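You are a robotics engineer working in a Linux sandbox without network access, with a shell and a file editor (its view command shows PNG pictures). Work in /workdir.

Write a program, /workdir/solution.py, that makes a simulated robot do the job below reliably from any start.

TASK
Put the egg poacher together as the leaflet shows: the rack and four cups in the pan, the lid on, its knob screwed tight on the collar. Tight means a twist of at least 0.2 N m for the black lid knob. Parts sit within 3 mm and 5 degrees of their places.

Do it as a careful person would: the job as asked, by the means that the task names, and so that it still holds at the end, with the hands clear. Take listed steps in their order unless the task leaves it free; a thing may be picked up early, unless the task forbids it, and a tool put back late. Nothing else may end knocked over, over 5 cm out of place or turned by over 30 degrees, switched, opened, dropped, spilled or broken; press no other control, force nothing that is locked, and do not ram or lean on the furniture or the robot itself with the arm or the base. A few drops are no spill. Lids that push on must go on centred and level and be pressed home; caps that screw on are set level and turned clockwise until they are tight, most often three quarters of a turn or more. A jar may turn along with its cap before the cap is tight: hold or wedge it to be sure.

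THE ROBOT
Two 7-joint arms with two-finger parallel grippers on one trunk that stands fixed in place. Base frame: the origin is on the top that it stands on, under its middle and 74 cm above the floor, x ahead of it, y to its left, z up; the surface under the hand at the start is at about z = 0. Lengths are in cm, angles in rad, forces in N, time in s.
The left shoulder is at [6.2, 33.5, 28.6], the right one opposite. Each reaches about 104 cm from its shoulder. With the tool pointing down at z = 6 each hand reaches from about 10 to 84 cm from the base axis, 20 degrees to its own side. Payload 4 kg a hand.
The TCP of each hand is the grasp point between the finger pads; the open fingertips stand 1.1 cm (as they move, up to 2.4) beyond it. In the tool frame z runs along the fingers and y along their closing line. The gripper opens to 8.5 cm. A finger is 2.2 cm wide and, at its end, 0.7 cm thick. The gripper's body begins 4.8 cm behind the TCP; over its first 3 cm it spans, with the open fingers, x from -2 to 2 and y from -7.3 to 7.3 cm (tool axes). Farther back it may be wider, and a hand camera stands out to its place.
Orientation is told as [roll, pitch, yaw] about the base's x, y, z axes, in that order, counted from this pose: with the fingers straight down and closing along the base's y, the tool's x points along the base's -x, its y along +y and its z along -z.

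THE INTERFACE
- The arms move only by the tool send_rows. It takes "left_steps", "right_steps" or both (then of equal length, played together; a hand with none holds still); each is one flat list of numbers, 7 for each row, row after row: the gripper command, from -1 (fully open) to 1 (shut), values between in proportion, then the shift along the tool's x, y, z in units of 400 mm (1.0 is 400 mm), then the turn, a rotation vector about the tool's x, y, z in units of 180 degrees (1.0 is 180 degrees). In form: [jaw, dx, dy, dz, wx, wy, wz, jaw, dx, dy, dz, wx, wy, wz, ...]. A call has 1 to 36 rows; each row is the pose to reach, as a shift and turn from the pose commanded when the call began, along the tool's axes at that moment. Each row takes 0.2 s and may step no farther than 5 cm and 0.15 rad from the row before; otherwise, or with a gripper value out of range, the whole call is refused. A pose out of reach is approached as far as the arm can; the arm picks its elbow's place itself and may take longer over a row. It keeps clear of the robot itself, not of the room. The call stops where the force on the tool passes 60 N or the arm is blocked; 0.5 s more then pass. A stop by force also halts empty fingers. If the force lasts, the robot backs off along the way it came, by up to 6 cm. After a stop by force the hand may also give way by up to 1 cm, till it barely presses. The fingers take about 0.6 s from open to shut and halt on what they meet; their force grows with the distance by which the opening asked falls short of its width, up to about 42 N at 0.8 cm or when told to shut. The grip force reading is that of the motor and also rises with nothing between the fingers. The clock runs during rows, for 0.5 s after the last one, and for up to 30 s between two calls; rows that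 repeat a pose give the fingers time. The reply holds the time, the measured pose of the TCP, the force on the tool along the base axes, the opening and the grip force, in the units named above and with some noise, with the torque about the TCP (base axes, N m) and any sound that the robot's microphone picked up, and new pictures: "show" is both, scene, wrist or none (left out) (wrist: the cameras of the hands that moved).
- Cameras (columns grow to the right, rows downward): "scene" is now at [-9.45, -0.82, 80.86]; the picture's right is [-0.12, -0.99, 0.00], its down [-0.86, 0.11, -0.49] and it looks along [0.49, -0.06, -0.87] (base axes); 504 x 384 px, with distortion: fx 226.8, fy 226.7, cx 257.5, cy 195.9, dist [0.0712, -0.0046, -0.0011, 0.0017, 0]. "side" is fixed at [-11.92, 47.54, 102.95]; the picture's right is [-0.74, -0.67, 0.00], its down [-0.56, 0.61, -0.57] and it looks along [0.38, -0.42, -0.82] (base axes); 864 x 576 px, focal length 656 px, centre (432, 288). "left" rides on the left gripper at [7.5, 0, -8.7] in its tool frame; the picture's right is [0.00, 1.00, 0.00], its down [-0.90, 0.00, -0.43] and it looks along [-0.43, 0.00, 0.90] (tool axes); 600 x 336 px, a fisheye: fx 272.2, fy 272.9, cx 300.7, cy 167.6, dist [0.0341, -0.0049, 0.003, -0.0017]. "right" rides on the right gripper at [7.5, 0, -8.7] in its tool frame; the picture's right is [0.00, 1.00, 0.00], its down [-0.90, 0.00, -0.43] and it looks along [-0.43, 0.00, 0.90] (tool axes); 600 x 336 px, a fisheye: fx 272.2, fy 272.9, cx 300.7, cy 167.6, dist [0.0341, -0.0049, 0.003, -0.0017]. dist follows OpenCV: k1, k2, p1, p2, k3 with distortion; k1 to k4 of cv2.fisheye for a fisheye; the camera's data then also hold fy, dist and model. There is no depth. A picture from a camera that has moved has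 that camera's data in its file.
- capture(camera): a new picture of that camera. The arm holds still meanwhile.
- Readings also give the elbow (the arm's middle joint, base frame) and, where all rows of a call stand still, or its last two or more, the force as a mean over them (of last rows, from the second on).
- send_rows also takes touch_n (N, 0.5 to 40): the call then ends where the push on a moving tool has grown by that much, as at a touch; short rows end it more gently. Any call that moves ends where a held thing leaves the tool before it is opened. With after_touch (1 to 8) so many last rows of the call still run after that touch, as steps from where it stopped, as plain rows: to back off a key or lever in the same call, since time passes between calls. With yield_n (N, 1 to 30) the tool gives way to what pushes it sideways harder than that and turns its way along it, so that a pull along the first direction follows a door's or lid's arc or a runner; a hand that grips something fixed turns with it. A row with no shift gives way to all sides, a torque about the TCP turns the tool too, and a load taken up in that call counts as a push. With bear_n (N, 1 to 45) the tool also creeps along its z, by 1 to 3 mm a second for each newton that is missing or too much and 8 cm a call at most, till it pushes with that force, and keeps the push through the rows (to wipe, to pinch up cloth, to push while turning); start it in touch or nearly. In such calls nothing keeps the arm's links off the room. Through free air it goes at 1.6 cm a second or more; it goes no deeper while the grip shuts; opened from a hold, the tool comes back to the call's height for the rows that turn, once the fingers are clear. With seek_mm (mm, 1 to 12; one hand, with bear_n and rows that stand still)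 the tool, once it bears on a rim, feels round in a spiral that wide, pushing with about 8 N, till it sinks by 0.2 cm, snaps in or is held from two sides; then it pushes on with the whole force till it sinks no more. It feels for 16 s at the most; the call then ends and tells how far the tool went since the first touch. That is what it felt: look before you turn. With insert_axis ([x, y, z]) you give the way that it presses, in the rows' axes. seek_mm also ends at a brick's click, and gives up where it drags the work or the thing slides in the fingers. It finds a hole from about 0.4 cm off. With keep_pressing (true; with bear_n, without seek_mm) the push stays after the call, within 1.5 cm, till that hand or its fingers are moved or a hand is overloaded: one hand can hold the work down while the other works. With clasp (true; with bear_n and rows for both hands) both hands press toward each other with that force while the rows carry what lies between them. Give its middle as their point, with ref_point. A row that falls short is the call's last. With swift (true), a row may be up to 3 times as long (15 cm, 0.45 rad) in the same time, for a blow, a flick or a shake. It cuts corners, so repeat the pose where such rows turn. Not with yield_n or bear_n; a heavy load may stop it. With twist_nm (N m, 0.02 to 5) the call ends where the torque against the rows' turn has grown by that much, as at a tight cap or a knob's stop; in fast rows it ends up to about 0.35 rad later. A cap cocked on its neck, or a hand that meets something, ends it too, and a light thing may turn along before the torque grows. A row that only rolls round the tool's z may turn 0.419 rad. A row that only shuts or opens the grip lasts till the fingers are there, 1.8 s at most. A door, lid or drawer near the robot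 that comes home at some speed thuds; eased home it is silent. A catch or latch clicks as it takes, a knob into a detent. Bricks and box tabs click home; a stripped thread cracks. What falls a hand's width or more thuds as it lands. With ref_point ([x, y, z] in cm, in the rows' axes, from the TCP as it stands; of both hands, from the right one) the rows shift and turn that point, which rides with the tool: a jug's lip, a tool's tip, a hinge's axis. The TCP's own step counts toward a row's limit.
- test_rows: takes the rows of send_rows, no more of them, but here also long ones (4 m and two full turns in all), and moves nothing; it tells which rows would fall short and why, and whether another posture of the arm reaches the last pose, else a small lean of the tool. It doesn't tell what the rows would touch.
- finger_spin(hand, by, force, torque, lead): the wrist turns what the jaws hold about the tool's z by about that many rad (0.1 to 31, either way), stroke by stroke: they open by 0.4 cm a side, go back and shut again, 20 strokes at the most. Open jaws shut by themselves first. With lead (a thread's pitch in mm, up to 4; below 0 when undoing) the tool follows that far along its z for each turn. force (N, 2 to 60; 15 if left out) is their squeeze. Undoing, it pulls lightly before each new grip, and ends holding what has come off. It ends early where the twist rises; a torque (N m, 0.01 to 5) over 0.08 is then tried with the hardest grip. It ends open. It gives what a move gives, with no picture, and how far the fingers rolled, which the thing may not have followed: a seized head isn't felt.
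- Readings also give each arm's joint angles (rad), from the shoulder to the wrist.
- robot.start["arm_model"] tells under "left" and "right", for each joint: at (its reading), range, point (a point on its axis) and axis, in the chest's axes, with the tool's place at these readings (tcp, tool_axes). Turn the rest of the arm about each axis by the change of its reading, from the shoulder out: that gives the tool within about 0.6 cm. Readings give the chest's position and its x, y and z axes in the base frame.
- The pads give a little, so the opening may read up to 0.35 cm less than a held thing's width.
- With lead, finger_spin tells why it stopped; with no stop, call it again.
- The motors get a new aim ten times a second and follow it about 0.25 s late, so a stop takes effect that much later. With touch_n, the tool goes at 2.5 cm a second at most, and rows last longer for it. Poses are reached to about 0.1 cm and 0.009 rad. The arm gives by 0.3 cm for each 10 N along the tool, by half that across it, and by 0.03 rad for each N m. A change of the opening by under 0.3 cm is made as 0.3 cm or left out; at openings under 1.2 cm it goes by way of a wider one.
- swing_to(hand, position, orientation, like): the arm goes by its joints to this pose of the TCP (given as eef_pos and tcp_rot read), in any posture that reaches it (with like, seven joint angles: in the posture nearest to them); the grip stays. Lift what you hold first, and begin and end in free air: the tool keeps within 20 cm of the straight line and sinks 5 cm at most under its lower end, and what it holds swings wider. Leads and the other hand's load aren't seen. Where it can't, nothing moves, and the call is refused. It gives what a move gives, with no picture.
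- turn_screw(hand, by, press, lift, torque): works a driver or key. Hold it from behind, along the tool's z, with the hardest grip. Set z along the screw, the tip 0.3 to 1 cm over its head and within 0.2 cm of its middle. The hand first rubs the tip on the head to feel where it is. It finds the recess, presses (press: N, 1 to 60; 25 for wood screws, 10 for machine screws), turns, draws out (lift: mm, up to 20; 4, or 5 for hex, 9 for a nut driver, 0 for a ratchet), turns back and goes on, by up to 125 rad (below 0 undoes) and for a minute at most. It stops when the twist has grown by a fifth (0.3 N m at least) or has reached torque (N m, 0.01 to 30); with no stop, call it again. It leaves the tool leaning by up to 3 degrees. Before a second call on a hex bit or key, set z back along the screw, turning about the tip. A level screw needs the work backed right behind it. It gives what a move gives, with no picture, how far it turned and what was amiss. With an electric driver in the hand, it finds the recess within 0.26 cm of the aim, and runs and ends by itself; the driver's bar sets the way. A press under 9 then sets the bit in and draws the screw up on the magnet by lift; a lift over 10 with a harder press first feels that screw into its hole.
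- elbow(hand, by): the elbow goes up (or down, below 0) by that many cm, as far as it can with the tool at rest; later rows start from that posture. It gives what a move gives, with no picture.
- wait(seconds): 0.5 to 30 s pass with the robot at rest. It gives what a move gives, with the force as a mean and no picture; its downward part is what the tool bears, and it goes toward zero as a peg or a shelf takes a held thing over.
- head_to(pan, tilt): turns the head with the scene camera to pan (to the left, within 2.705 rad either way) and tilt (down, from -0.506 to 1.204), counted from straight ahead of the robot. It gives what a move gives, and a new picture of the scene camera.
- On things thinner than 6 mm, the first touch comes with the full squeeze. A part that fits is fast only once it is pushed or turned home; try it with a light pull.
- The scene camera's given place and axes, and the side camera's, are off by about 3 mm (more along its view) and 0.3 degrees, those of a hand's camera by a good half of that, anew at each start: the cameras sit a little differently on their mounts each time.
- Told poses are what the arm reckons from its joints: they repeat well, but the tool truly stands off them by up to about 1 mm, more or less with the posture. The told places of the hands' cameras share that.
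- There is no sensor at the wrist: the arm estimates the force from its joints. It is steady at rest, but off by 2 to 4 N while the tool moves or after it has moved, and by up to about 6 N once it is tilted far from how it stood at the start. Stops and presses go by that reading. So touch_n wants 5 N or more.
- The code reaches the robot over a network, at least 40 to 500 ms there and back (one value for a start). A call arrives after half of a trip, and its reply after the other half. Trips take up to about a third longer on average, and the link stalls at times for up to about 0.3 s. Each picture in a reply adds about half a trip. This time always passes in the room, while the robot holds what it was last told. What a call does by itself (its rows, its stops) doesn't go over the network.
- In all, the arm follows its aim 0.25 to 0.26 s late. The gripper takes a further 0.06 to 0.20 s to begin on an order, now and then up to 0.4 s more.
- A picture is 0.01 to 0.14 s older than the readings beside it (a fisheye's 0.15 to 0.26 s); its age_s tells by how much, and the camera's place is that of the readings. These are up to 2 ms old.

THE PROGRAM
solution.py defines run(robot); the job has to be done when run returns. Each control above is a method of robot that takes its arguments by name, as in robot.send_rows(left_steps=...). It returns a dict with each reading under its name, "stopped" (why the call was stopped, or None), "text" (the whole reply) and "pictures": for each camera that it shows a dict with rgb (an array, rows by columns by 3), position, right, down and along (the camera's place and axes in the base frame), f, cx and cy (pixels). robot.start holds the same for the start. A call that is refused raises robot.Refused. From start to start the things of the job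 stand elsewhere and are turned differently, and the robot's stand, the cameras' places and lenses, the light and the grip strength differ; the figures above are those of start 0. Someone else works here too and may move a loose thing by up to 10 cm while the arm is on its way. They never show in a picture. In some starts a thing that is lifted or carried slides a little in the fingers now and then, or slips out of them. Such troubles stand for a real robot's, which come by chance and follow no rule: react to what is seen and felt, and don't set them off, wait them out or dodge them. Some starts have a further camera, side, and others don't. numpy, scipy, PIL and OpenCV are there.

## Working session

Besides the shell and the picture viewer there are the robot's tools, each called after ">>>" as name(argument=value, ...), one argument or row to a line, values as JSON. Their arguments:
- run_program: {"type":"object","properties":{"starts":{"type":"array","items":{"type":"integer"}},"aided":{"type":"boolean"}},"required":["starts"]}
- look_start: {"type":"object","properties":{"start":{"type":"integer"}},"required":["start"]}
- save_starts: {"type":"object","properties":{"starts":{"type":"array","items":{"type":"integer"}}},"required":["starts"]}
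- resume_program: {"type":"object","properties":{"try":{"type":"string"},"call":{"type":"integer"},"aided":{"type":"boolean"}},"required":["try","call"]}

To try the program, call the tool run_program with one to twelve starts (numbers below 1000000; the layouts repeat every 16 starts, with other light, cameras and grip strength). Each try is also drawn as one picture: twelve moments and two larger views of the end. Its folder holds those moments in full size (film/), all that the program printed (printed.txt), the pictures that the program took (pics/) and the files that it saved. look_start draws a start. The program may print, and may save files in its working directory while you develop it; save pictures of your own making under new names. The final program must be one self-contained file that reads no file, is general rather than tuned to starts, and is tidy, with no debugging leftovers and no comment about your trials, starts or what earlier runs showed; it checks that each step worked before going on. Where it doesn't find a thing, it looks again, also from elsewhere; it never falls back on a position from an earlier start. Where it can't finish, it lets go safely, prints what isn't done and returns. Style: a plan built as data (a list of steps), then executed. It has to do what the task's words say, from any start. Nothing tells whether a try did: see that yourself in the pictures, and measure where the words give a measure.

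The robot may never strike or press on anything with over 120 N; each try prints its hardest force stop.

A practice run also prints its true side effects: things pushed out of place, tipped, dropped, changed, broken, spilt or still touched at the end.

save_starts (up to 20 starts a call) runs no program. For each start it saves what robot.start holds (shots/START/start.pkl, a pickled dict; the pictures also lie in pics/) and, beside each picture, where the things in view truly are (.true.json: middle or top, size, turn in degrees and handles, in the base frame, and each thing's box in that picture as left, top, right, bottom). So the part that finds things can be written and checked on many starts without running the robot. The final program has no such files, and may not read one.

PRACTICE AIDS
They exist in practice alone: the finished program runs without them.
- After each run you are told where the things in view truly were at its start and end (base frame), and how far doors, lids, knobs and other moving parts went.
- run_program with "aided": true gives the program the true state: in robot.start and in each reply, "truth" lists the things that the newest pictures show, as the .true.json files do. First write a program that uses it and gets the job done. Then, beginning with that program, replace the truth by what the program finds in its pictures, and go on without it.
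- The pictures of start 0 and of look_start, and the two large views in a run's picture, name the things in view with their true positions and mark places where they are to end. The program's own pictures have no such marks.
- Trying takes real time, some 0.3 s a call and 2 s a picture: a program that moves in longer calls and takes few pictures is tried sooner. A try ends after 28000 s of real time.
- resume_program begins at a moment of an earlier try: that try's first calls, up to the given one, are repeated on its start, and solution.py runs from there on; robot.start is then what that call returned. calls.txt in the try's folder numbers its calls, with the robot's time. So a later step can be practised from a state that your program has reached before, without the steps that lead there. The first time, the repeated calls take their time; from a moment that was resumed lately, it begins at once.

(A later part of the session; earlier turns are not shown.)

```bash
cd /workdir && cat src/d_view.py src/g_hand.py
```

```text
# ---------------------------------------------------------------- pictures

STEEL, DARK, ORANGE, EITHER = range(4)
PALE, BLACK, WARM = range(3)


def blocked(eye, points, balls):
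    """Which points are hidden from the eye behind any of these balls."""
    rays, centres = points - eye, balls[:, :3] - eye
    length = np.linalg.norm(rays, axis=-1, keepdims=True)
    along = rays / length @ centres.T
    return ((along > 0) & (along < length) & (dot(centres, centres) - along ** 2 < balls[:, 3] ** 2)).any(-1)


class View:
    """One picture, told in channels that count from the mat's colour, and what may hide things in it."""

    def __init__(self, picture, balls, mount=None):
        self.camera = picture
        told = Pose(np.array(picture["position"]), np.array([picture[way] for way in ("right", "down", "along")]).T)
        self.eye = told @ mount if mount else told
        self.balls = balls[np.linalg.norm(balls[:, :3] - self.eye.at, axis=1) > balls[:, 3]]
        self.held = None
        rgb = cv2.GaussianBlur(np.asarray(picture["rgb"], np.float32), (0, 0), 0.7)
        red, green, blue = np.moveaxis(rgb / self.mat_colour(rgb), -1, 0)
        self.size = red.shape
        grey, warmth = (red + green + blue) / 3, (red - blue) / (red + blue + 0.1)
        self.channels = np.dstack([4 * (red - blue), -1.5 * grey, red + green - 2 * blue])
        self.shades = np.dstack([warmth, grey])

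    @staticmethod
    def mat_colour(rgb):
        colours = cv2.GaussianBlur(rgb, (0, 0), 2)[::4, ::4].reshape(-1, 3)
        colours = colours[colours[:, 2] > 0.5 * np.median(colours[:, 2]) + 10]
        blueness = colours[:, 2] / (colours[:, 0] + 10)
        return np.median(colours[blueness >= np.percentile(blueness, 92)], axis=0)

    def project(self, points):
        x, y, z = np.moveaxis((points - self.eye.at) @ self.eye.axes, -1, 0)
        camera = self.camera
        if camera.get("model") == "fisheye":
            radius = np.maximum(np.hypot(x, y), 1e-9)
            angle = np.arctan2(radius, z)
            scale = angle * np.polyval([*camera["dist"][::-1], 1], angle ** 2) / radius
            x, y = x * scale, y * scale
        else:
            x, y = x / np.maximum(z, 1e-2), y / np.maximum(z, 1e-2)
            k1, k2, p1, p2, k3 = camera.get("dist", np.zeros(5))
            r2 = np.minimum(x * x + y * y, 4.0)
            scale = 1 + r2 * (k1 + r2 * (k2 + r2 * k3))
            x, y = (x * scale + 2 * p1 * x * y + p2 * (r2 + 2 * x * x),
                    y * scale + 2 * p2 * x * y + p1 * (r2 + 2 * y * y))
        return np.stack([camera["f"] * x + camera["cx"], camera.get("fy", camera["f"]) * y + camera["cy"]], -1) - 0.5

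    def shows(self, points, through_load=False):
        """Which points lie in the picture with neither the robot nor its load in front."""
        pixels, rays = self.project(points), points - self.eye.at
        seen = ((pixels > 3) & (pixels < np.array(self.size[::-1]) - 4)).all(-1)
        seen &= unit(rays) @ self.eye.axes[:, 2] > np.cos(1.03)
        seen[seen] = ~blocked(self.eye.at, points[seen], self.balls)
        if self.held and not through_load:
            for height, inner, outer in self.held.kind.looks.screens:
                middle, axis = self.held.pose.place([height * UP])[0], self.held.pose.axes[:, 2]
                share = (middle - self.eye.at) @ axis / np.minimum(rays @ axis, -1e-6)
                off = np.linalg.norm(self.eye.at + share[..., None] * rays - middle, axis=-1)
                seen &= (share > 1) | (off < inner) | (off > outer)
        return seen

    def sample(self, image, pixels):
        return cv2.remap(image, pixels.astype(np.float32), None, cv2.INTER_CUBIC, borderMode=cv2.BORDER_REPLICATE)

    def colours(self, points):
        return self.sample(self.channels, self.project(points))

    def distance_from(self, contours):
        """How many pixels each pixel lies from the nearest of these polygons."""
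        drawn = cv2.polylines(np.ones(self.size, np.uint8), [line for line in contours if line is not None], True, 0)
        return np.minimum(cv2.distanceTransform(drawn, cv2.DIST_L2, 3), 1e3)

    def chart(self, cells):
        """The tones of a level grid of points, each from 0 on the bare mat to 1, and which points are seen."""
        seen = self.shows(cells)
        warmth, grey = np.moveaxis(self.sample(self.shades, self.project(cells)), -1, 0)
        pale = np.clip((warmth - 0.015) / 0.11, 0, 1)
        bare = seen * (1.01 - pale) + 1e-6
        light = ndimage.gaussian_filter(grey * bare, 8) / ndimage.gaussian_filter(bare, 8) + 1e-3
        return np.clip([pale, (0.9 - grey / light) / 0.45, (warmth - 0.22) / 0.25], 0, 1), seen


# ---------------------------------------------------------------- fitting outlines to edges

FAINT = 0.05


@dataclass(frozen=True)
class Rim:
    """The outline of a turned shape, by the (radius, height) of its corners; of a hole, with `way` -1.

    With `face` 1 it shows only from above, with -1 only from below.
    """
    channel: int
    corners: tuple
    count: int
    centre: tuple = (0.0, 0.0, 0.0)
    way: float = 1.0
    face: float = 0.0

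    def edge(self, eye):
        """Points, the ways along the outline and out of the channel's stuff, and which points the eye sees on it."""
        radii, heights = np.repeat(self.corners, self.count, axis=0).T
        radial = np.tile(heading(around(self.count)), (len(self.corners), 1))
        points, along = radii[:, None] * radial + heights[:, None] * UP, np.cross(UP, radial)
        out = unit(np.cross(along, points - (eye - self.centre)[..., None, :]))
        out *= np.sign(dot(out, radial))[..., None]
        extent = np.max([radius * apart(out, [0, 0]) + height * out[..., 2] for radius, height in self.corners], axis=0)
        outmost = (extent < dot(out, points) + 1e-3) & (self.face * eye[..., 2:] >= 0)
        return self.centre + points, along, self.way * out, outmost


@dataclass(frozen=True)
class Bar:
    """One side of a straight bar of this radius; `out` points roughly to that side."""
    channel: int
    ends: tuple
    out: tuple
    radius: float = 0.0
    count: int = 6

    def edge(self, eye):
        start, end = np.array(self.ends)
        points = np.linspace(start, end, self.count)
        along = np.tile(unit(end - start), (self.count, 1))
        out = unit(np.cross(along, points - eye))
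        out *= np.sign(out @ self.out)[:, None]
        return points + self.radius * out, along, out, np.ones(self.count, bool)


def with_either(falls):
    return np.dstack([falls, np.hypot(falls[..., STEEL], falls[..., DARK]) / 1.5])


@dataclass
class Trace:
    """An outline laid over a picture: its visible points, and how steeply each channel falls across it."""
    points: np.ndarray
    across: np.ndarray
    steps: np.ndarray
    fall: np.ndarray
    share: float

    @staticmethod
    def of(view, outline, pose, reach, through_load=False):
        edges = [piece.edge(pose.own(view.eye.at)) for piece in outline]
        points, along, out, outmost = (np.concatenate(part) for part in zip(*edges))
        channels = np.repeat([piece.channel for piece in outline], [len(edge[0]) for edge in edges])
        points = pose.place(points)
        seen = outmost & view.shows(points, through_load)
        if seen.sum() < 8:
            return None
        points, along, out, channels = points[seen], along[seen], out[seen], channels[seen]
        pixels = view.project(points)
        along, out = (view.project(points + 0.02 * way @ pose.axes.T) - pixels for way in (along, out))
        across = unit(along[:, ::-1] * [1, -1])
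        across *= np.where(dot(across, out) < 0, -1, 1)[:, None]
        steps = np.arange(-reach - 2, reach + 2.1, 0.5)
        lines = view.sample(view.channels, pixels[:, None] + steps[:, None] * across[:, None])
        falls = with_either(-2 * ndimage.gaussian_filter1d(lines, 1.4, axis=1, order=1, mode="nearest"))
        return Trace(points, across, steps[3:-3], falls[np.arange(len(points)), 3:-3, channels], seen[outmost].mean())

    def offsets(self, reach):
        """How far out, in pixels, the likeliest edge lies at each point, and whether there is one."""
        before, middle, after = self.fall[:, :-2], self.fall[:, 1:-1], self.fall[:, 2:]
        peaks = (middle > before) & (middle >= after) & (middle > FAINT)
        merit = peaks * np.sqrt(np.clip(middle, 0, 0.5)) * np.exp(-0.5 * (self.steps[1:-1] / reach) ** 2)
        best = np.arange(len(merit)), merit.argmax(1)
        between = (before[best] - after[best]) / np.minimum(before[best] - 2 * middle[best] + after[best], -1e-9)
        return self.steps[1:-1][best[1]] + 0.25 * np.clip(between, -1, 1), peaks[best]


@dataclass
class Fit:
    """A fitted pose, the share of its outline in sight, the share of that on edges, and its level uncertainty."""
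    pose: Pose
    shown: float = 0.0
    support: float = 0.0
    doubt: float = np.inf


def best_of(fits):
    return max(fits, key=lambda found: found.support)


def fit(view, outline, guess, leeway, axes=np.eye(3), reaches=(8, 5, 3, 2, 2), through_load=False):
    """Moves an outline onto the picture's edges. `leeway` tells how far it may shift and turn along `axes`."""
    leeway, change = np.array(leeway, float), np.zeros(6)

    def posed(change):
        return Pose(guess.at + axes @ (leeway * change)[:3], turn(axes @ (leeway * change)[3:]) @ guess.axes)

    for reach in reaches:
        pose = posed(change)
        trace = Trace.of(view, outline, pose, reach, through_load)
        if trace is None:
            return Fit(guess)
        offsets, found = trace.offsets(reach)
        own, pixels = pose.inverse().place(trace.points), view.project(trace.points)
        rates = np.stack([dot(view.project(posed(change + 0.01 * way).place(own)) - pixels, trace.across) / 0.01
                          for way in np.eye(6)], 1)
        step = np.zeros(6)
        for scale in (reach, reach / 2, reach / 3, reach / 4):
            weights = found / (1 + ((offsets - rates @ step) / scale) ** 2) ** 2
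            normal = rates.T * weights @ rates + np.eye(6)
            step = np.linalg.solve(normal, rates.T @ (weights * offsets) - change)
        change = change + step
    spread = axes @ (np.linalg.inv(normal) * np.outer(leeway, leeway))[:3, :3] @ axes.T
    support = np.mean(found & (np.abs(offsets - rates @ step) < 1.5))
    return Fit(posed(change), trace.share, support, np.sqrt(np.linalg.eigvalsh(spread[:2, :2])[-1]))


def camera_mount(view, opening):
    """How a hand's camera truly sits on its mount, judged by where it sees the open finger pads."""
    tip, half, pads = tip_reach(opening) - 0.02, 1.035, []
    for side in (-1, 1):
        inner, outer = side * (opening / 2 - 0.01), side * (opening / 2 + 0.71)
        pads += [Bar(DARK, ((-half, inner, tip - 0.5), (-half, inner, tip - 3.0)), (-1, -side, 0), count=12),
                 Bar(DARK, ((-0.7, inner, tip), (0.7, inner, tip)), (0, -side, 1), count=12),
                 Bar(DARK, ((1.1, inner + side * 0.15, tip - 0.28), (1.1, outer - side * 0.15, tip - 0.28)), UP),
                 Bar(DARK, ((half, outer, tip - 0.4), (half, outer, tip - 0.9)), (0, side, 0))]
    tool = view.eye @ CAMERA.inverse()
    guesses = tool.place(0.2 * np.vstack([np.zeros(3), np.eye(3), -np.eye(3)]))
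    found = best_of(fit(view, pads, Pose(at, tool.axes), [0.2, 0.2, 0.2, 0, 0, 0], reaches=(6, 4, 2, 2))
                    for at in guesses)
    return replace(found, pose=Pose((tool.at - found.pose.at) @ view.eye.axes))


# ---------------------------------------------------------------- driving the hands

class Rig:
    """The robot's controls and its newest readings."""

    def __init__(self, robot):
        self.robot = robot
        self.state = dict(robot.start)
        self.cameras = list(robot.start["pictures"])

    def call(self, control, **arguments):
        try:
            reply = getattr(self.robot, control)(**arguments)
        except self.robot.Refused as refusal:
            raise Refusal(str(refusal)) from refusal
        self.state.update(reply)
        return reply

    def rest(self):
        self.call("wait", seconds=0.5)

    def picture(self, camera):
        return self.call("capture", camera=camera)["pictures"][camera]


@dataclass
class Load:
    """A held part, and the tool's pose in that part's frame."""
    part: Part
    grip: Grip
    grasp: Pose

    def balls(self):
        return np.vstack([hand_balls(self.grip.release), moved(self.part.kind.balls(), self.grasp.inverse())])


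class Hand:
    def __init__(self, rig, side):
        self.rig, self.side = rig, side
        chest = Pose(np.array(rig.state["chest position"]), np.array(rig.state["chest axes"]).T)
        self.arm = Arm(rig.state["arm_model"][side], chest)
        self.asked = self.width
        self.mount = Fit(Pose(np.zeros(3)), support=0.65)
        self.load = None

    def reading(self, name):
        return np.array(self.rig.state[f"{self.side}_{name}"], float)

    @property
    def pose(self):
        turned = Rotation.from_euler("xyz", self.reading("tcp_rot")).as_matrix()
        return Pose(self.reading("eef_pos"), turned @ TOOL_DOWN)

    @property
    def posture(self):
        return self.reading("joint angles")

    @property
    def width(self):
        return float(self.reading("gripper_width"))

    def balls(self):
        return self.load.balls() if self.load else hand_balls(self.width)

    def bulk(self, postures=None):
        """The balls of the whole arm, as it stands or in all of these postures."""
        postures = self.posture[None] if postures is None else postures
        limbs = self.arm.balls(postures, hand_balls(self.width))
        return np.vstack([self.arm.base, *(limb.reshape(-1, 4) for limb in limbs)])

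    def holds(self, grip):
        return -0.25 < self.width - grip.width < 0.4

    def move(self, control, **arguments):
        """Makes a move, keeps track of the load and tells why the move was stopped, if it met something."""
        stopped = self.rig.call(control, **arguments)["stopped"] or ""
        if self.load:
            part = self.load.part
            part.pose = self.pose @ self.load.grasp.inverse()
            if not self.holds(self.load.grip):
                self.load, part.pose, part.state = None, part.pose.level(0.0), STRAY
                raise Setback(f"the {part.kind.name} slipped out of the fingers")
        return "" if "left the tool" in stopped else stopped

    def rows(self, count, shift=np.zeros(3), twist=np.zeros(3), **guards):
        """Even rows to a shift and a turn in the tool's own axes."""
        jaw = np.clip(1 - 2 * self.asked / WIDEST, -1, 1)
        steps = [float(value) for k in range(1, count + 1)
                 for value in (jaw, *(shift * k / count / 40), *(twist * k / count / np.pi))]
        return self.move("send_rows", **{f"{self.side}_steps": steps}, **guards)

    def jaws(self, opening):
        self.asked = opening
        self.rows(1)

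    def line(self, goal, stride=3.0, **guards):
        """Goes straight to the goal. With a guard it tells whether something stopped it."""
        bearable = np.linalg.norm(self.reading("wrist_force")) + 10
        for _ in range(3):
            start = self.pose
            shift, twist = start.axes.T @ (goal.at - start.at), start.axes.T @ start.turn_to(goal)
            count = min(int(max(np.linalg.norm(shift) / stride, np.linalg.norm(twist) / 0.1)) + 1, 36)
            stopped = self.rows(count, shift, twist, **guards)
            if stopped and guards:
                return True
            if np.linalg.norm(self.pose.at - goal.at) < 0.6 and np.linalg.norm(self.pose.turn_to(goal)) < 0.05:
                return False
            if stopped or np.linalg.norm(self.reading("wrist_force")) > bearable:
                break
        raise Setback(f"the {self.side} hand fell short of its goal. {stopped}")

    def roll(self, angle, stride, **guards):
        """Turns clockwise about the tool's own axis, and tells whether something stopped it."""
        return bool(self.rows(int(abs(angle) / stride) + 1, twist=angle * UP, **guards))

    def swing(self, posture):
        tool = self.arm.forward(posture[None])[0][0]
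        angles = Rotation.from_matrix(tool.axes @ TOOL_DOWN).as_euler("xyz")
        for _ in range(2):
            stopped = self.move("swing_to", hand=self.side, position=tool.at.tolist(), orientation=angles.tolist(),
                                like=posture.tolist())
            if np.linalg.norm(self.pose.at - tool.at) < 1.5 and np.linalg.norm(self.pose.turn_to(tool)) < 0.1:
                return
            if stopped:
                break
        raise Setback(f"the {self.side} arm did not arrive. {stopped}")
```

```bash
cd /workdir/dev && cat L.py w_log.py w_cmp.py mkloc.py t35.py ev.sh t43.py ed.py; cat w_drop.py
```

```text
import glob,json,pickle,sys,time
sys.path.insert(0,'/workdir/dev')
exec(''.join(open(f).read() for f in sorted(glob.glob('/workdir/src/[a-z]_*.py'))))
from cam import load
from mont import mont
np.set_printoptions(precision=2,suppress=True,linewidth=160)
def start(s): return pickle.load(open(f'/workdir/shots/{s}/start.pkl','rb'))
def truth(s):
    T={}
    for f in glob.glob(f'/workdir/shots/{s}/pics/*.true.json'):
        for t in json.load(open(f))['things']: T[(t['name'],tuple(t['centre']))]=t
    return [dict(t,kind=t['name'].split()[-1]) for t in T.values() if 'poach' in t['name'] or ' lid ' in t['name']]
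def arms(st):
    chest=Pose(np.array(st['chest position']),np.array(st['chest axes']).T)
    return {h:Arm(st['arm_model'][h],chest) for h in SIDES}
def records(run):
    R=pickle.load(open(f'/workdir/runs/{run}/rec.pkl','rb'))
    for r in R: r['pic']['rgb']=cv2.imdecode(r['pic']['rgb'],1); r['run']=run
    return R
def tool_of(st,h): return Pose(np.array(st[h+'_eef_pos']),Rotation.from_euler('xyz',st[h+'_tcp_rot']).as_matrix()@TOOL_DOWN)
def outlines(): return {k:v.looks.outline for k,v in KINDS.items()}
def overlay(view,outline,pose,scale=3,size=None,through=False,gamma=1):
    t=Trace.of(view,outline,pose,2,through); px=view.project(t.points) if t else []; o,f=t.offsets(2) if t else ([],[])
    im=np.ascontiguousarray(np.asarray(view.camera['rgb'])[...,::-1])
    if gamma!=1: im=(255*(im/255.)**gamma).astype('uint8')
    if not len(px): px=view.project(pose.at[None]); o=[]
    lo,hi=px.min(0)-10,px.max(0)+10
    if size: scale=size/max(hi-lo); c=(lo+hi)/2; lo=c-size/scale/2; hi=c+size/scale/2
    M=np.array([[scale,0,-lo[0]*scale],[0,scale,-lo[1]*scale]]); im=cv2.warpAffine(im,M,tuple(np.round((hi-lo)*scale).astype(int).tolist()),flags=cv2.INTER_CUBIC)
    for p,oo,ff in zip(px,o,f): cv2.circle(im,tuple(np.round((p-lo)*scale*16).astype(int).tolist()),20,(0,255,0) if ff and abs(oo)<1.2 else (0,0,255),-1,cv2.LINE_AA,4)
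    return im
def dataset(*runs):
    """records with a View and the true poses"""
    out=[]
    for run in runs:
        R=records(run); A=arms(R[0]['state'])
        mount={h:best_of([camera_mount(View(r['pic'],NOTHING),r['state'][h+'_gripper_width']) for r in R if r['cam']==h and r['state'][h+'_gripper_width']>8.3][:4]).pose for h in SIDES}
        for r in R[4:]:
            st=r['state']; B=[MAST]
            for h in SIDES: B+=[A[h].base,*(b[0] for b in A[h].balls(np.array([st[h+'_joint angles']]),hand_balls(st[h+'_gripper_width'])))]
            v=r['view']=View(r['pic'],np.vstack(B),mount.get(r['cam']) or Pose(np.zeros(3)))
            r['true']=[(t['name'].split()[-1],t) for t in r['truth'] or () if t['name'].split()[-1] in KINDS and ('poach' in t['name'] or ' lid ' in t['name'])]
            if r['cam'] in r['loads']:
                k,at,ax=r['loads'][r['cam']]; v.held=Part(KINDS[k],tool_of(st,r['cam'])@Pose(at,ax).inverse())
            out.append(r)
    return out
def cases(D,kind,what=('track','gauge','confirm')):
    for r in D:
        for t in r['tags']:
            if t[0] in what and t[1]==kind: yield r,t[0],Pose(np.array(t[2]),spin(t[3]))
def crop(r,at,half,size=450,gamma=.7):
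    v=r['view']; c=v.project(np.array([at]))[0]; d=np.linalg.norm(at-v.eye.at); h=half/d*v.camera['f']; s=size/2/h
    im=np.ascontiguousarray(np.asarray(v.camera['rgb'])[...,::-1]); im=(255*(im/255.)**gamma).astype('uint8')
    M=np.array([[s,0,size/2-c[0]*s],[0,s,size/2-c[1]*s]])
    return cv2.warpAffine(im,M,(size,size),flags=cv2.INTER_CUBIC),lambda P:np.round((v.project(np.array(P,float))*s+M[:,2])).astype(int)
def start_views(s):
    st=start(s); A=arms(st); B=[MAST]
    for h in SIDES: B+=[A[h].base,*(b[0] for b in A[h].balls(np.array([st[h+'_joint angles']]),hand_balls(st[h+'_gripper_width'])))]
    return {c:View(p,np.vstack(B)) for c,p in st['pictures'].items()}
def true_room(T):
    lf=[t for t in T if t['kind']=='leaflet'][0]['centre']
    return Room(lf[1]-60,lf[1]+60,-8,lf[0]+12,np.array([lf[0]-9.65,lf[1],0]))
def loc_case(c):
    """layout, part, views and the true stray thing of a recorded locate case"""
    views=[]
    for pic,balls,at in c['views']:
        v=View({**pic,'rgb':cv2.imdecode(pic['rgb'],1)},balls); v.eye=Pose(at,v.eye.axes); views.append(v)
    lay=Layout(None,MAST)
    for k,at,ax,state,me in c['parts']:
        lay.parts.append(Part(KINDS[k],Pose(at,ax),state))
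        if me: part=lay.parts[-1]
    T=[t for k,t in c['true'] if k==c['kind']]
    for p in lay.known(part.kind):
        if p is not part and T:
            d=[np.linalg.norm(t['centre']-p.pose.place([p.kind.top/2*UP])[0]) for t in T]
            if min(d)<1.5: T.pop(int(np.argmin(d)))
    return lay,part,views,(T[0] if T else None)


# ======== dev wrapper: logging
import pickle, time as _time
REC = []
LOG = open("log.txt", "w")
def log(*a):
    print(*a, file=LOG, flush=True)
np.set_printoptions(precision=2, suppress=True, linewidth=200)
_call = Rig.call
def call(self, control, **a):
    try:
        r = _call(self, control, **a)
    except Setback as e:
        log("REFUSED", control, str(e)[:300], a.get("like") and (np.array(a["like"]), np.array(self.state[a["hand"] + "_joint angles"]))); raise
    self.n = getattr(self, "n", 0) + 1
    side = a.get("hand") or next((k[:-6] for k in a if k.endswith("_steps")), None)
    if side:
        self.side = side
        g = {k: v for k, v in a.items() if k in ("touch_n", "twist_nm")}
        extra = np.abs(np.array(a["like"]) - r[side + "_joint angles"]).max().round(2) if "like" in a else len(a[side + "_steps"]) // 7
        log(self.n, r["time_s"], control[:5], side[0], extra, g or "", r[side + "_eef_pos"], r[side + "_tcp_rot"], "w", r[side + "_gripper_width"], r[side + "_grasp_force"],
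            "F", r[side + "_wrist_force"], "Mz", r[side + "_moment"][2], (r["stopped"] or "")[:90], {k: v for k, v in r.items() if "sound" in k or "hear" in k} or "")
    elif control == "wait" and getattr(self, "side", None) and getattr(self, "screwing", 0):
        log(self.n, "   rest Mz", r[self.side + "_moment"][2], "F", r["left_wrist_force"], r["right_wrist_force"])
    if control == "capture":
        self.truth = r.get("truth")
        self.keep(a["camera"], r["pictures"][a["camera"]])
    return r
def keep(self, cam, p):
    J = self.job
    REC.append(dict(n=getattr(self, "n", 0), cam=cam, pic={**p, "rgb": cv2.imencode(".png", np.asarray(p["rgb"]))[1]}, truth=self.truth, tags=[],
                    state={k: v for k, v in self.state.items() if k not in ("pictures", "text", "truth")},
                    loads={h.side: (h.load.part.kind.name, h.load.grasp.at, h.load.grasp.axes) for h in J.hands if h.load}))
Rig.call, Rig.keep = call, keep
_init = Job.__init__
def init(self, robot):
    _init(self, robot); self.rig.job = self; self.rig.truth = robot.start.get("truth")
    for cam, p in robot.start["pictures"].items(): self.rig.keep(cam, p)
Job.__init__ = init
_carry = carry_out
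def carry_out(job, step):
    log("=====", step.what, job.rig.state["time_s"])
    job.rig.screwing = "screw" in step.what
    return _carry(job, step)
_sinit = Setback.__init__
def sinit(self, *a):
    _sinit(self, *a); log("!!!!! SETBACK", *a)
Setback.__init__ = sinit
_run = run
def run(robot):
    t0 = _time.time()
    try:
        _run(robot)
    finally:
        pickle.dump(REC, open("rec.pkl", "wb")); print("real s", round(_time.time() - t0), "sim", REC[-1]["state"]["time_s"])
def true_of(rig, kind, near):
    T = [t for t in rig.truth or () if t["name"].split()[-1] == kind.name and ("poach" in t["name"] or " lid " in t["name"])]
    if not T: return None
    t = min(T, key=lambda t: apart(t["centre"], near.at))
    period = {"pan": np.pi, "rack": np.pi / 2, "cup": 2 * np.pi}.get(kind.name)
    yaw = near.yaw + (wrap(np.radians(t["yaw"]) - near.yaw, period) if period else 0)
    p = Pose(np.array([*t["centre"][:2], t["centre"][2] - kind.top / 2]), spin(yaw)); p.t = t
    return p


# ======== dev wrapper: beliefs against the truth (logging only)
JOB = []
_init2 = Job.__init__
def init2(self, robot):
    _init2(self, robot); JOB.append(self)
Job.__init__ = init2
def compare(what, part, extra=""):
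    p = true_of(JOB[0].rig, part.kind, part.pose)
    if p is None:
        log("   ", what, part.kind.name, part.pose.at, "NOT IN TRUTH", extra); return
    REC[-1]["tags"].append((what, part.kind.name, p.at, p.yaw))
    log("   ", what, part.kind.name, "true", p.at, "belief-true", part.pose.at - p.at, "yaw", round(float(np.degrees(wrap(part.pose.yaw - p.yaw))), 1),
        "tilt", round(float(np.degrees(part.pose.tilt)), 1), "/", p.t["tilt"], extra)
FITS = []
def logged(f):
    def g(*a, **k):
        r = f(*a, **k); FITS.append(f"({r.shown:.2f} {r.support:.2f} {r.doubt:.2f})"); return r
    return g
fit_standing, fit_free = logged(fit_standing), logged(fit_free)
def watch(cls, name, pick):
    f = getattr(cls, name)
    def g(self, *a, **k):
        FITS.clear(); part = pick(*a)
        before = part.pose.at
        try:
            return f(self, *a, **k)
        finally:
            compare(name, part, f"moved {part.pose.at - before} fits " + " ".join(FITS))
    setattr(cls, name, g)
watch(Layout, "track", lambda part, *a: part)
watch(Layout, "confirm", lambda part, *a: part)
watch(Job, "gauge", lambda hand: hand.load.part)
def watch_found(name):
    f = getattr(Layout, name)
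    def g(self, *a):
        old = list(self.parts); f(self, *a)
        log("   ", name, [(p.kind.name, p.pose.at.round(1).tolist()) for p in self.parts if p not in old], "lacking", [k.name for k in self.lacking()])
    setattr(Layout, name, g)
watch_found("discover")
_locate = Quest.near
def locate(quest, place):
    self, part = quest.layout, quest.part
    f = _locate(quest, place); mid = f.pose.place([part.kind.top / 2 * UP])[0]
    T = [t for r in REC[-3:] for t in r["truth"] or () if t["name"].split()[-1] == part.kind.name and ("poach" in t["name"] or " lid " in t["name"])]
    t = min(T, key=lambda t: np.linalg.norm(t["centre"] - mid)) if T else None
    REC[-1]["tags"].append(("locate", part.kind.name, place, [(p.kind.name, p.pose.at, p.pose.axes, p.state, p is part) for p in self.parts]))
    log("    locate", part.kind.name, "near", place, "support %.2f" % f.support, "mid", mid, "tilt/yaw", np.degrees([f.pose.tilt, f.pose.yaw]).round(), "true", t and (t["centre"], t["tilt"], t["yaw"]))
    return f
Quest.near = locate
_take = Job.take
def take(self, ways):
    h = _take(self, ways); log("    took", h.load.part.kind.name, "grip", h.load.grip.width, "reads", h.width, h.reading("grasp_force"), "lean %.2f" % (np.pi - h.pose.tilt), "tilt %.2f" % h.load.part.pose.tilt); return h
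Job.take = take
_lower = Job.lower
def lower(self, hand, target):
    s = _lower(self, hand, target); log("    lowered", target.at, "tilt %.2f" % target.tilt, "short %.2f" % s); return s
Job.lower = lower
"""collects the locate cases of runs into one pickle"""
from L import *
out=[]
for run in sys.argv[2:]:
    D=dataset(run)
    for i,r in enumerate(D):
        for t in r['tags']:
            if t[0]=='locate':
                R=D[i-2:i+1]; T={}
                for x in R:
                    for k,tt in x['true']: T[(k,tuple(np.round(tt['centre'],0)))]=(k,tt)
                out.append(dict(run=run,n=r['n'],kind=t[1],place=t[2],parts=t[3],true=list(T.values()),
                    views=[({**x['pic'],'rgb':cv2.imencode('.png',x['pic']['rgb'])[1]},x['view'].balls,x['view'].eye.at) for x in R]))
pickle.dump(out,open(sys.argv[1],'wb')); print(len(out))
from L import *
import os
C=pickle.load(open(os.environ.get('F','loc16.pkl'),'rb'))
for i in map(int,sys.argv[1:]):
    lay,part,views,t=loc_case(C[i]); t0=time.time()
    f=Quest(lay,part,views,int(os.environ.get('P') or 0)).near(C[i]['place']); mid=f.pose.place([part.kind.top/2*UP])[0]
    d=np.linalg.norm(mid-t['centre']) if t else 99
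    print(i,part.kind.name,'OK  ' if d<.5 and abs(np.degrees(f.pose.tilt)-t['tilt'])<7 else 'BAD ' if t and apart(t['centre'],C[i]['place'])<11 else 'none','sup %.2f d %.2f tilt %.0f/%s yaw %.0f/%s'%(f.support,d,np.degrees(f.pose.tilt),t and t['tilt'],np.degrees(f.pose.yaw),t and t['yaw']),'%.0fs'%(time.time()-t0),flush=True)
export OMP_NUM_THREADS=1 OPENBLAS_NUM_THREADS=1 P="$1"; T=${T:-t32.py}
python3 $T ${A:-40 59 62 63 74 77 117 161 180 90} > o0 &  python3 $T ${B:-3 5 145 24 82 85 97 33 86} > o1; wait; echo "# $1"; cat o0 o1
# routing benchmark: collect problems
from L import *
import L
from fake import Fake
P=[]
def grab(space,a,b,sway,tag): P.append((tag,space.arm.side,space.carried,space.room,space.robot,space.posts,space.floor,a,b,sway,space.arm.s))
def crew(run):
    R=records(run); st=R[-1]['state']; F=Fake(dict(R[0]['state'],pictures={})); J=Job(F); J.rig.state.update({k:v for k,v in st.items()})
    T=[dict(t,kind=t['name'].split()[-1]) for r in R[:4] for t in r['truth']]
    J.layout=Layout(true_room(T),J.robot_balls()); pan=[t for t in T if t['name']=='poacher pan'][0]
    J.layout.parts=[Part(KINDS['pan'],Pose(np.array([*pan['centre'][:2],0.])),PLACED),Part(KINDS['lid'],Pose(np.array([*pan['centre'][:2],4.9])),PLACED)]
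    return J
def problem(J,hand,goal,partner=None):
    space=J.space(hand,hand.balls(),partner=J.other(hand).posture[None] if partner is None else partner); space.floor,space.posts=KINDS['lid'].top+1.5,space.posts+[0,0,1.2,.5]
    return space,hand.posture,goal
if __name__=='__main__':
    J=crew('017_start75'); sp,a,b=problem(J,J.hands[0],PARKED); print(a,sp.slack(np.array([a,b]))); t=time.time(); print(sp.route(a,b),time.time()-t)
    J=crew('017_start72')
    for h,at,rot in ((J.hands[0],[35.68,-.13,19.59],[0,0,-2.749]),(J.hands[1],[26.57,2.75,19.74],[.005,-.799,-.265])):
        q=h.posture[None]; g=Pose(np.array(at),Rotation.from_euler('xyz',rot).as_matrix()@TOOL_DOWN); s=h.pose
        for k in np.linspace(0,1,10): q=h.arm.follow(q,Pose(s.at+k*(g.at-s.at),turn(k*s.turn_to(g))@s.axes))[0]
        J.rig.state[h.side+'_joint angles']=q[0]
    for h in J.hands:
        sp,a,b=problem(J,h,PARKED); print(a,sp.slack(np.array([a,b]))); t=time.time(); print(sp.route(a,b),time.time()-t)
def sub(path, old, new, count=1):
    path='/workdir/src/'+path
    s = open(path).read()
    assert s.count(old) == count, (path, old[:60], s.count(old))
    open(path, 'w').write(s.replace(old, new))
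def between(path, a, b, new):
    """replace from the start of a up to (not including) b; b=None: to the end"""
    path='/workdir/src/'+path
    s = open(path).read()
    assert s.count(a) == 1, (path, a, s.count(a))
    i = s.index(a); j = len(s) if b is None else s.index(b, i + 1)
    open(path, 'w').write(s[:i] + new + s[j:])


# ======== dev wrapper: forced drops
_seat = Job.seat
def seat(self, hand):
    if not hasattr(self, "drops"):
        rng = self.rng = np.random.default_rng(int(1e3 * abs(sum(self.rig.robot.start["left_eef_pos"]) + sum(self.rig.robot.start["pictures"]["scene"]["position"]))) + SEED)
        self.drops = DROPS(rng); log("DROPS", self.drops)
    part, rng = hand.load.part, self.rng
    how = self.drops.pop((part.kind.name, len(self.layout.known(part.kind, PLACED))), None)
    if how:
        if how == "tumble":
            spots = self.layout.free_spots(part, [h.arm.shoulder for h in self.hands])[:12]
            i, yaw = np.indices((len(spots), 12)).reshape(2, -1)
            goals = Pose(spots[i] + 18 * UP, tool_axes(around(12)[yaw], np.full(len(i), 1.75))); down = 9.5
        elif how == "beside":
            yaw = around(24); pan = self.layout.landmark().pose.at * [1, 1, 0]
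            at = pan + 13.8 * heading(yaw) + 18 * UP
            goals = Pose.stack([Pose(a, ax) for a, y in zip(at, yaw) for ax in tool_axes(np.array([y, y + np.pi]), np.array([1.2, -1.2])) if dot(ax[:, 2], heading(y)) < 0] +
                               [Pose(a, ax) for a, y in zip(at, yaw) for ax in tool_axes(np.array([y + 1.2, y - 1.2]), np.array([1.2, 1.2])) if dot(ax[:, 2], heading(y)) < 0]); down = 9
        elif how == "near":
            at = self.layout.landmark().pose.at * [1, 1, 0] + rng.uniform(12.5, 16) * heading(rng.uniform(0, 7))
            goals = Pose(np.tile(at + self.layout.clear_height(at) * UP, (24, 1)), spin(around(24))) @ hand.load.grasp; down = 0
        else:
            reach = {"rack": (2, 8), "lid": (2, 9), "cup": (0, 9.5), "collar": (2, 8), "knob": (2, 7)}[part.kind.name]
            at = self.layout.landmark().pose.at * [1, 1, 0] + rng.uniform(*reach) * heading(rng.uniform(0, 7))
            goals = Pose(np.tile(at + self.layout.clear_height(at) * UP, (24, 1)), spin(around(24))) @ hand.load.grasp; down = 0
        self.go(self.ways(hand, self.space(hand, hand.load.balls(), [part]), goals, 0.0, np.zeros(len(goals.at))))
        if down: hand.line(hand.pose.shifted(-down * UP))
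        log("    DROPPING", part.kind.name, how, part.pose.at)
        hand.jaws(hand.load.grip.opening)
    _seat(self, hand)
Job.seat = seat
SEED = 0
def DROPS(rng):
    d = {("knob", 0): ["beside", "near", "over"][int(rng.integers(0, 3))], ("collar", 0): ["near", "over"][int(rng.integers(0, 2))]}
    if rng.random() < 0.4: d["lid", 0] = "over"
    elif rng.random() < 0.6: d["cup", int(rng.integers(1, 4))] = ["near", "over"][int(rng.integers(0, 2))]
    return d
PLAN.pop()
```

```bash
cd /workdir && cat src/c_room.py; ls runs/020_start115 | head -20; ls runs/020_start115/pics | wc -l; grep -n "collar" runs/020_start115/printed.txt | head -70 | cut -c1-220
```

```text
# ---------------------------------------------------------------- keeping clear of things

ROBOT_GAP = 1.2
ROOM_GAP = 3.0
LEAST_ROOM_GAP = 0.8
PART_GAP = 0.4
CLOSE = 3.0
SILL_DEPTH = 8.0
LEAFLET_WIDTH, LEAFLET_HEIGHT, LEAFLET_LEAN = 42.0, 26.5, 0.35


@dataclass
class Room:
    """The mat, with a wall along its right and far edges, and the leaflet that stands on it."""
    right: float
    left: float
    near: float
    far: float
    leaflet: np.ndarray

    def on_mat(self, points, margin):
        x, y = points[..., 0], points[..., 1]
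        return np.minimum.reduce([y - self.right, self.left - y, x - self.near, self.far - x]) > margin

    def from_leaflet(self, points):
        x, y, z = np.moveaxis(points - self.leaflet, -1, 0)
        gaps = [z * np.sin(LEAFLET_LEAN) - x * np.cos(LEAFLET_LEAN), np.abs(y) - LEAFLET_WIDTH / 2, z - LEAFLET_HEIGHT]
        return np.linalg.norm(np.maximum(gaps, 0), axis=0)

    def leaflet_balls(self):
        return np.array([[*(self.leaflet + [z * np.tan(LEAFLET_LEAN) + 2, y, z]), 3.5]
                         for y in np.linspace(-20, 20, 11) for z in np.linspace(0, LEAFLET_HEIGHT - 1, 8)])

    def from_furniture(self, points):
        x, y, _ = np.moveaxis(points, -1, 0)
        return np.minimum.reduce([self.from_leaflet(points), y - self.right, self.far - SILL_DEPTH - x])


def clearance(balls, posts):
    """How far each set of balls stays out of the posts, which are upright cylinders: rows of x, y, top and radius."""
    least = np.full(balls.shape[:-1], np.inf)
    for x, y, top, radius in posts:
        gaps = np.array([apart(balls, [x, y]) - radius, balls[..., 2] - top])
        least = np.minimum(least, np.hypot(*np.maximum(gaps, 0)) + np.minimum(gaps.max(0), 0))
    return (least - balls[..., 3]).min(-1)


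@dataclass
class Space:
    """What one arm has to keep clear of."""
    arm: Arm
    carried: np.ndarray
    room: Room
    robot: np.ndarray
    posts: np.ndarray
    floor: float = -3.0
    hand_gap: float = ROOM_GAP

    def slack(self, q):
        """By how much each posture keeps more than the gaps asked; below zero it comes too near."""
        upper, fore, hand = self.arm.balls(q, self.carried)
        balls = np.concatenate([upper, fore, hand], 1)
        centres, radii = balls[..., :3], balls[..., 3]
        robot = cdist(centres.reshape(-1, 3), self.robot[:, :3]) - self.robot[:, 3]
        room_gaps = np.repeat([ROOM_GAP, self.hand_gap], [upper.shape[1] + fore.shape[1], hand.shape[1]])
        gaps = [robot.min(1).reshape(radii.shape) - radii - ROBOT_GAP,
                self.room.from_furniture(centres) - radii - room_gaps,
                hand[..., 2] - hand[..., 3] - self.floor,
                clearance(hand, self.posts)[:, None] - PART_GAP]
        own = np.concatenate([upper, np.broadcast_to(self.arm.base, (len(q), *self.arm.base.shape))], 1)
        own_gap = np.linalg.norm(hand[:, :, None, :3] - own[:, None, :, :3], axis=-1) - own[:, None, :, 3]
        gaps.append(own_gap.min(2) - hand[..., 3] - ROBOT_GAP)
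        return np.minimum.reduce([gap.min(1) for gap in gaps])

    def postures(self, goals, rise):
        """Ways to be at one of the goals and go straight up from it: (goal's index, posture on top, cost)."""
        index = np.flatnonzero(bottom(moved(PALM, goals)) > PART_GAP)
        index, swivel = np.repeat(index, len(SWIVELS)), np.tile(SWIVELS, len(index))
        q, good = self.arm.solve(goals[index], swivel)
        slack = np.full(len(q), CLOSE)
        for height in np.linspace(0, rise, int(np.ceil(rise / 4)) + 1):
            index, swivel, q, slack = index[good], swivel[good], q[good], slack[good]
            if not len(q):
                return index, q, slack
            q, good = self.arm.follow(q, goals[index].shifted(height * UP))
            slack = np.minimum(slack, self.slack(q))
            good &= self.arm.within(q) & (slack > 0)
        cramped = np.maximum(0.3 - np.minimum(q - self.arm.limits[:, 0], self.arm.limits[:, 1] - q), 0).sum(1)
        cost = 0.8 * np.abs(swivel) + 0.6 * (CLOSE - slack) + 3 * cramped
        return index[good], q[good], cost[good]


class Router:
    """Finds a way for the joints between two postures. A load may sway by no more than the angle given."""

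    def __init__(self, space, start, goal, sway):
        self.space, self.arm, self.start, self.goal, self.sway = space, space.arm, start, goal, sway
        self.least = min(space.slack(np.array([start, goal])).min(), 0) - 0.05
        self.random = np.random.default_rng(0)

    def passable(self, starts, ends):
        """The indices of those joint-space lines that stay clear, sink little and keep to the sway."""
        lines = np.arange(len(starts))
        for step in (0.2, 0.04):
            if len(lines):
                share = np.linspace(0, 1, int(np.abs(ends - starts)[lines].max() / step) + 2)[:, None]
                q = (starts[lines, None] * (1 - share) + ends[lines, None] * share).reshape(-1, 7)
                tool = self.arm.forward(q)[0]
                at, upward = tool.at.reshape(len(lines), -1, 3), tool.axes[:, 2].reshape(len(lines), -1, 3)
                good = np.linalg.norm(at - at[:, :1] * (1 - share) - at[:, -1:] * share, axis=-1).max(1) < 17
                good &= at[..., 2].min(1) > np.minimum(at[:, 0, 2], at[:, -1, 2]) - 4
                good &= dot(upward, upward[:, :1]).min(1) >= np.cos(self.sway)
                lines = lines[good & (self.space.slack(q).reshape(len(lines), -1).min(1) > self.least)]
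        return lines

    def stops_between(self, tips, spread):
        """Free postures scattered between two sets. Under a load they keep the tool's tilt."""
        a, b = (self.random.choice(postures, 100) for postures in tips)
        q = a + self.random.random((100, 1)) * (b - a)
        noise = self.random.normal(0, spread, q.shape)
        if self.sway < np.pi:
            tool, first = self.arm.forward(q)[0], self.arm.forward(self.start[None])[0][0]
            axes = spin(tool.yaw - first.yaw + noise[:, 3]) @ first.axes
            q = self.arm.follow(q, Pose(tool.at + 25 * noise[:, :3], axes))[0]
        else:
            q = q + noise
        return q[self.arm.within(q) & (self.space.slack(q) > 0)]

    def shortened(self, path):
        """The stops of a path after its first, without those that can be skipped."""
        if len(path) < 2:
            return []
        farthest = 1 + self.passable(np.array([path[0]] * (len(path) - 1)), np.array(path[1:])).max(initial=0)
        return [path[farthest], *self.shortened(path[farthest:])]

    def route(self):
        """The postures to swing through, or None. Paths grow from both ends till some of them meet."""
        outward, homeward = [[self.start]], [[self.goal]]
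        for spread in np.linspace(0.2, 0.65, 13):
            tips = [np.array([path[-1] for path in paths]) for paths in (outward, homeward)]
            a, b = np.divmod(np.argsort(cdist(*tips), axis=None)[:60], len(homeward))
            joined = [outward[a[k]] + homeward[b[k]][::-1] for k in self.passable(tips[0][a], tips[1][b])]
            if joined:
                return self.shortened(min(joined, key=lambda path: np.abs(np.diff(path, axis=0)).sum() + len(path)))
            stops = self.stops_between(tips, spread)
            for paths, ends in zip((outward, homeward), tips):
                nearest = cdist(stops, ends).argmin(1)
                paths += [paths[nearest[k]] + [stops[k]] for k in self.passable(ends[nearest], stops)]
        return None
calls.txt
film
film.png
log.txt
pics
printed.txt
rec.pkl
solution.py
450
7:put the collar on the lid's stud: the collar slipped out of the fingers
8:put the collar on the lid's stud: the fingers did not close on the collar
9:put the collar on the lid's stud: the fingers did not close on the collar
10:put the collar on the lid's stud: the fingers met something on their way to the collar
11:put the collar on the lid's stud: the fingers met something on their way to the collar
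12:put the collar on the lid's stud: no arm can get there
13:put the collar on the lid's stud: the fingers met something on their way to the collar
14:put the collar on the lid's stud: the fingers did not close on the collar
15:put the collar on the lid's stud: the fingers did not close on the collar
16:put the collar on the lid's stud: the fingers did not close on the collar
17:put the collar on the lid's stud: the fingers did not close on the collar
18:put the collar on the lid's stud: the fingers met something on their way to the collar
19:Not done: put the collar on the lid's stud; put the knob on the stud
```

```bash
cd /workdir/runs && for r in 020_start115 020_start127; do echo == $r; grep -n "locate collar\|SETBACK\|DROPPING" $r/log.txt | cut -c1-200 | head -40; done
```

```text
== 020_start115
130:!!!!! SETBACK the cup slipped out of the fingers
153:!!!!! SETBACK the cup slipped out of the fingers
167:!!!!! SETBACK the cup has been moved
217:    DROPPING lid over [ 40.86 -23.24  11.21]
219:!!!!! SETBACK the lid slipped out of the fingers
226:!!!!! SETBACK it found no way there; nothing moved
271:!!!!! SETBACK the cup sits askew
332:!!!!! SETBACK the cup slipped out of the fingers
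410:    DROPPING collar over [40.93 -9.31 15.38]
412:!!!!! SETBACK the collar slipped out of the fingers
421:    locate collar near [40.92 -9.32  0.  ] support 0.70 mid [ 47.96 -17.08  11.02] tilt/yaw [47. 47.] true ([34.2, 16.4, 2.0], 90, -44.0)
430:    locate collar near [ 38.27 -16.79   4.9 ] support 0.72 mid [ 46.17 -19.3   11.76] tilt/yaw [ 44. 121.] true ([34.2, 16.4, 2.0], 90, -44.0)
437:!!!!! SETBACK the fingers did not close on the collar
445:    locate collar near [ 45.86 -19.3   11.44] support 0.46 mid [ 38.03 -16.59   8.83] tilt/yaw [17. 64.] true ([34.2, 16.4, 2.0], 90, -44.0)
452:    locate collar near [ 38.16 -16.7    4.9 ] support 0.52 mid [ 36.38 -16.8    9.21] tilt/yaw [ 16. -69.] true ([34.2, 16.4, 2.0], 90, -44.0)
466:!!!!! SETBACK the fingers did not close on the collar
477:    locate collar near [ 36.25 -16.82   8.78] support 0.45 mid [ 40.46 -16.81   7.85] tilt/yaw [  0. 153.] true ([34.2, 16.4, 2.0], 90, -44.0)
504:!!!!! SETBACK the fingers met something on their way to the collar
511:    locate collar near [ 40.46 -16.81   7.4 ] support 0.55 mid [ 38.4  -16.68   8.89] tilt/yaw [ 25. -39.] true ([34.2, 16.4, 2.0], 90, -44.0)
537:!!!!! SETBACK the fingers met something on their way to the collar
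548:    locate collar near [ 38.59 -16.65   8.48] support 0.44 mid [ 37.46 -15.12   9.41] tilt/yaw [13. 77.] true ([34.2, 16.4, 2.0], 90, -44.0)
560:    locate collar near [ 65.5 -36.5   0. ] support 0.00 mid [ 63.13 -34.26   2.12] tilt/yaw [  79. -153.] true ([34.2, 16.4, 2.0], 90, -44.0)
561:!!!!! SETBACK no arm can get there
567:    locate collar near [ 38.59 -16.65   8.48] support 0.51 mid [ 38.25 -16.74   8.93] tilt/yaw [   2. -124.] true ([34.2, 16.4, 2.0], 90, -44.0)
580:!!!!! SETBACK the fingers met something on their way to the collar
591:    locate collar near [ 38.25 -16.72   8.48] support 0.62 mid [ 38.39 -16.63   9.7 ] tilt/yaw [ 59. -94.] true ([34.2, 16.4, 2.0], 90, -44.0)
600:!!!!! SETBACK the fingers did not close on the collar
608:    locate collar near [ 38.1  -16.37   9.47] support 0.52 mid [ 38.3  -17.09   9.57] tilt/yaw [  9. -78.] true ([34.2, 16.4, 2.0], 90, -44.0)
635:!!!!! SETBACK the fingers did not close on the collar
645:    locate collar near [ 38.37 -17.09   9.13] support 0.50 mid [ 38.13 -16.47   9.56] tilt/yaw [   1. -112.] true ([34.2, 16.4, 2.0], 90, -44.0)
660:!!!!! SETBACK the fingers did not close on the collar
668:    locate collar near [ 38.14 -16.46   9.11] support 0.48 mid [ 38.06 -17.06   9.51] tilt/yaw [  3. 169.] true ([34.2, 16.4, 2.0], 90, -44.0)
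682:!!!!! SETBACK the fingers did not close on the collar
694:    locate collar near [ 38.04 -17.04   9.06] support 0.46 mid [ 37.79 -16.75   8.82] tilt/yaw [8. 8.] true ([34.2, 16.4, 2.0], 90, -44.0)
707:!!!!! SETBACK the fingers met something on their way to the collar
== 020_start127
98:!!!!! SETBACK the fingers did not close on the cup
180:    DROPPING lid over [ 37.99 -17.16  11.19]
182:!!!!! SETBACK the lid slipped out of the fingers
230:!!!!! SETBACK the cup sits askew
345:    DROPPING collar over [41.68 -9.22 15.34]
347:!!!!! SETBACK the collar slipped out of the fingers
355:    locate collar near [41.68 -9.28  0.  ] support 0.44 mid [36.52 -9.08  9.57] tilt/yaw [55. -9.] true ([47.7, -11.0, 2.0], 90, 73.0)
362:    locate collar near [ 36.31 -10.     4.9 ] support 0.42 mid [35.89 -8.85  8.78] tilt/yaw [   3. -152.] true ([47.7, -11.0, 2.0], 90, 73.0)
370:    locate collar near [65. 11.  0.] support 0.71 mid [57.24  7.76  2.12] tilt/yaw [ 81. 108.] true ([47.7, -11.0, 2.0], 90, 73.0)
371:!!!!! SETBACK no arm can get there
376:    locate collar near [56.8   7.76  2.04] support 0.33 mid [59.53 10.1   2.07] tilt/yaw [  96. -176.] true ([47.7, -11.0, 2.0], 90, 73.0)
382:    locate collar near [36.33 -9.95  4.9 ] support 0.43 mid [ 36.47 -10.03   8.79] tilt/yaw [ 4. 97.] true ([47.7, -11.0, 2.0], 90, 73.0)
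391:    locate collar near [65. 11.  0.] support 0.60 mid [57.15  7.69  2.12] tilt/yaw [79. 77.] true ([47.7, -11.0, 2.0], 90, 73.0)
392:!!!!! SETBACK no arm can get there
396:    locate collar near [56.71  7.7   2.03] support 0.65 mid [57.02 -0.28  2.11] tilt/yaw [ 72. -63.] true ([47.7, -11.0, 2.0], 90, 73.0)
403:    locate collar near [ 36.51 -10.12   4.9 ] support 0.43 mid [35.94 -8.89  8.76] tilt/yaw [  2. 127.] true ([47.7, -11.0, 2.0], 90, 73.0)
413:    locate collar near [31.5  4.5  0. ] support 0.51 mid [30.2  -3.75  4.66] tilt/yaw [28. 31.] true ([47.7, -11.0, 2.0], 90, 73.0)
414:!!!!! SETBACK no arm can get there
420:    locate collar near [56.59 -0.28  1.97] support 0.54 mid [46.27 -8.77  5.69] tilt/yaw [72. 82.] true ([47.7, -11.0, 2.0], 90, 73.0)
426:    locate collar near [ 36.3  -10.02   4.9 ] support 0.50 mid [ 36.47 -10.09   8.88] tilt/yaw [   4. -100.] true ([47.7, -11.0, 2.0], 90, 73.0)
433:    locate collar near [65. 11.  0.] support 0.62 mid [57.16  6.9   2.12] tilt/yaw [79. 76.] true ([47.7, -11.0, 2.0], 90, 73.0)
445:!!!!! SETBACK no arm can get there
449:    locate collar near [56.72  6.92  2.03] support 0.62 mid [56.05  6.46  2.01] tilt/yaw [108.  75.] true ([47.7, -11.0, 2.0], 90, 73.0)
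456:    locate collar near [ 36.54 -10.09   4.9 ] support 0.70 mid [ 44.67 -12.67  12.5 ] tilt/yaw [43. 38.] true ([47.7, -11.0, 2.0], 90, 73.0)
463:!!!!! SETBACK the fingers did not close on the collar
471:    locate collar near [ 44.36 -12.67  12.17] support 0.44 mid [ 36.98 -10.46   9.39] tilt/yaw [   0. -103.] true ([47.7, -11.0, 2.0], 90, 73.0)
478:    locate collar near [19.   0.5  0. ] support 0.52 mid [29.92 -4.11  4.87] tilt/yaw [ 33. 156.] true ([47.7, -11.0, 2.0], 90, 73.0)
482:    locate collar near [  4.  -19.5   0. ] support 0.38 mid [ -7.43 -23.89   1.93] tilt/yaw [115. 160.] true None
489:    locate collar near [36.6  -9.95  4.9 ] support 0.49 mid [ 36.85 -10.8    9.74] tilt/yaw [  1. 177.] true ([47.7, -11.0, 2.0], 90, 73.0)
494:!!!!! SETBACK the right hand fell short of its goal. 
503:    locate collar near [29.69 -4.03  4.49] support 0.50 mid [35.91 -9.91  9.35] tilt/yaw [41. 55.] true ([47.7, -11.0, 2.0], 90, 73.0)
509:    locate collar near [-3.5 38.  -0. ] support 0.65 mid [-7.75 47.51  1.91] tilt/yaw [ 52. 171.] true ([47.7, -11.0, 2.0], 90, 73.0)
517:    locate collar near [ 36.49 -10.21   4.9 ] support 0.42 mid [36.53 -9.6   9.58] tilt/yaw [10. 27.] true ([47.7, -11.0, 2.0], 90, 73.0)
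526:!!!!! SETBACK the fingers did not close on the collar
533:    locate collar near [-7.39 47.51  1.64] support 0.51 mid [ 0.37 56.3   2.  ] tilt/yaw [ 59. -74.] true ([47.7, -11.0, 2.0], 90, 73.0)
540:    locate collar near [ 36.36 -10.21   4.9 ] support 0.46 mid [ 36.38 -10.22   8.97] tilt/yaw [ 26. -93.] true ([47.7, -11.0, 2.0], 90, 73.0)
549:    locate collar near [65. 11.  0.] support 0.60 mid [57.15  7.87  2.12] tilt/yaw [79. 60.] true ([47.7, -11.0, 2.0], 90, 73.0)
555:!!!!! SETBACK it found no way there; nothing moved
565:!!!!! SETBACK no arm can get there
569:    locate collar near [56.71  7.89  2.03] support 0.69 mid [57.42  8.13  2.07] tilt/yaw [ 91. -93.] true ([47.7, -11.0, 2.0], 90, 73.0)
```

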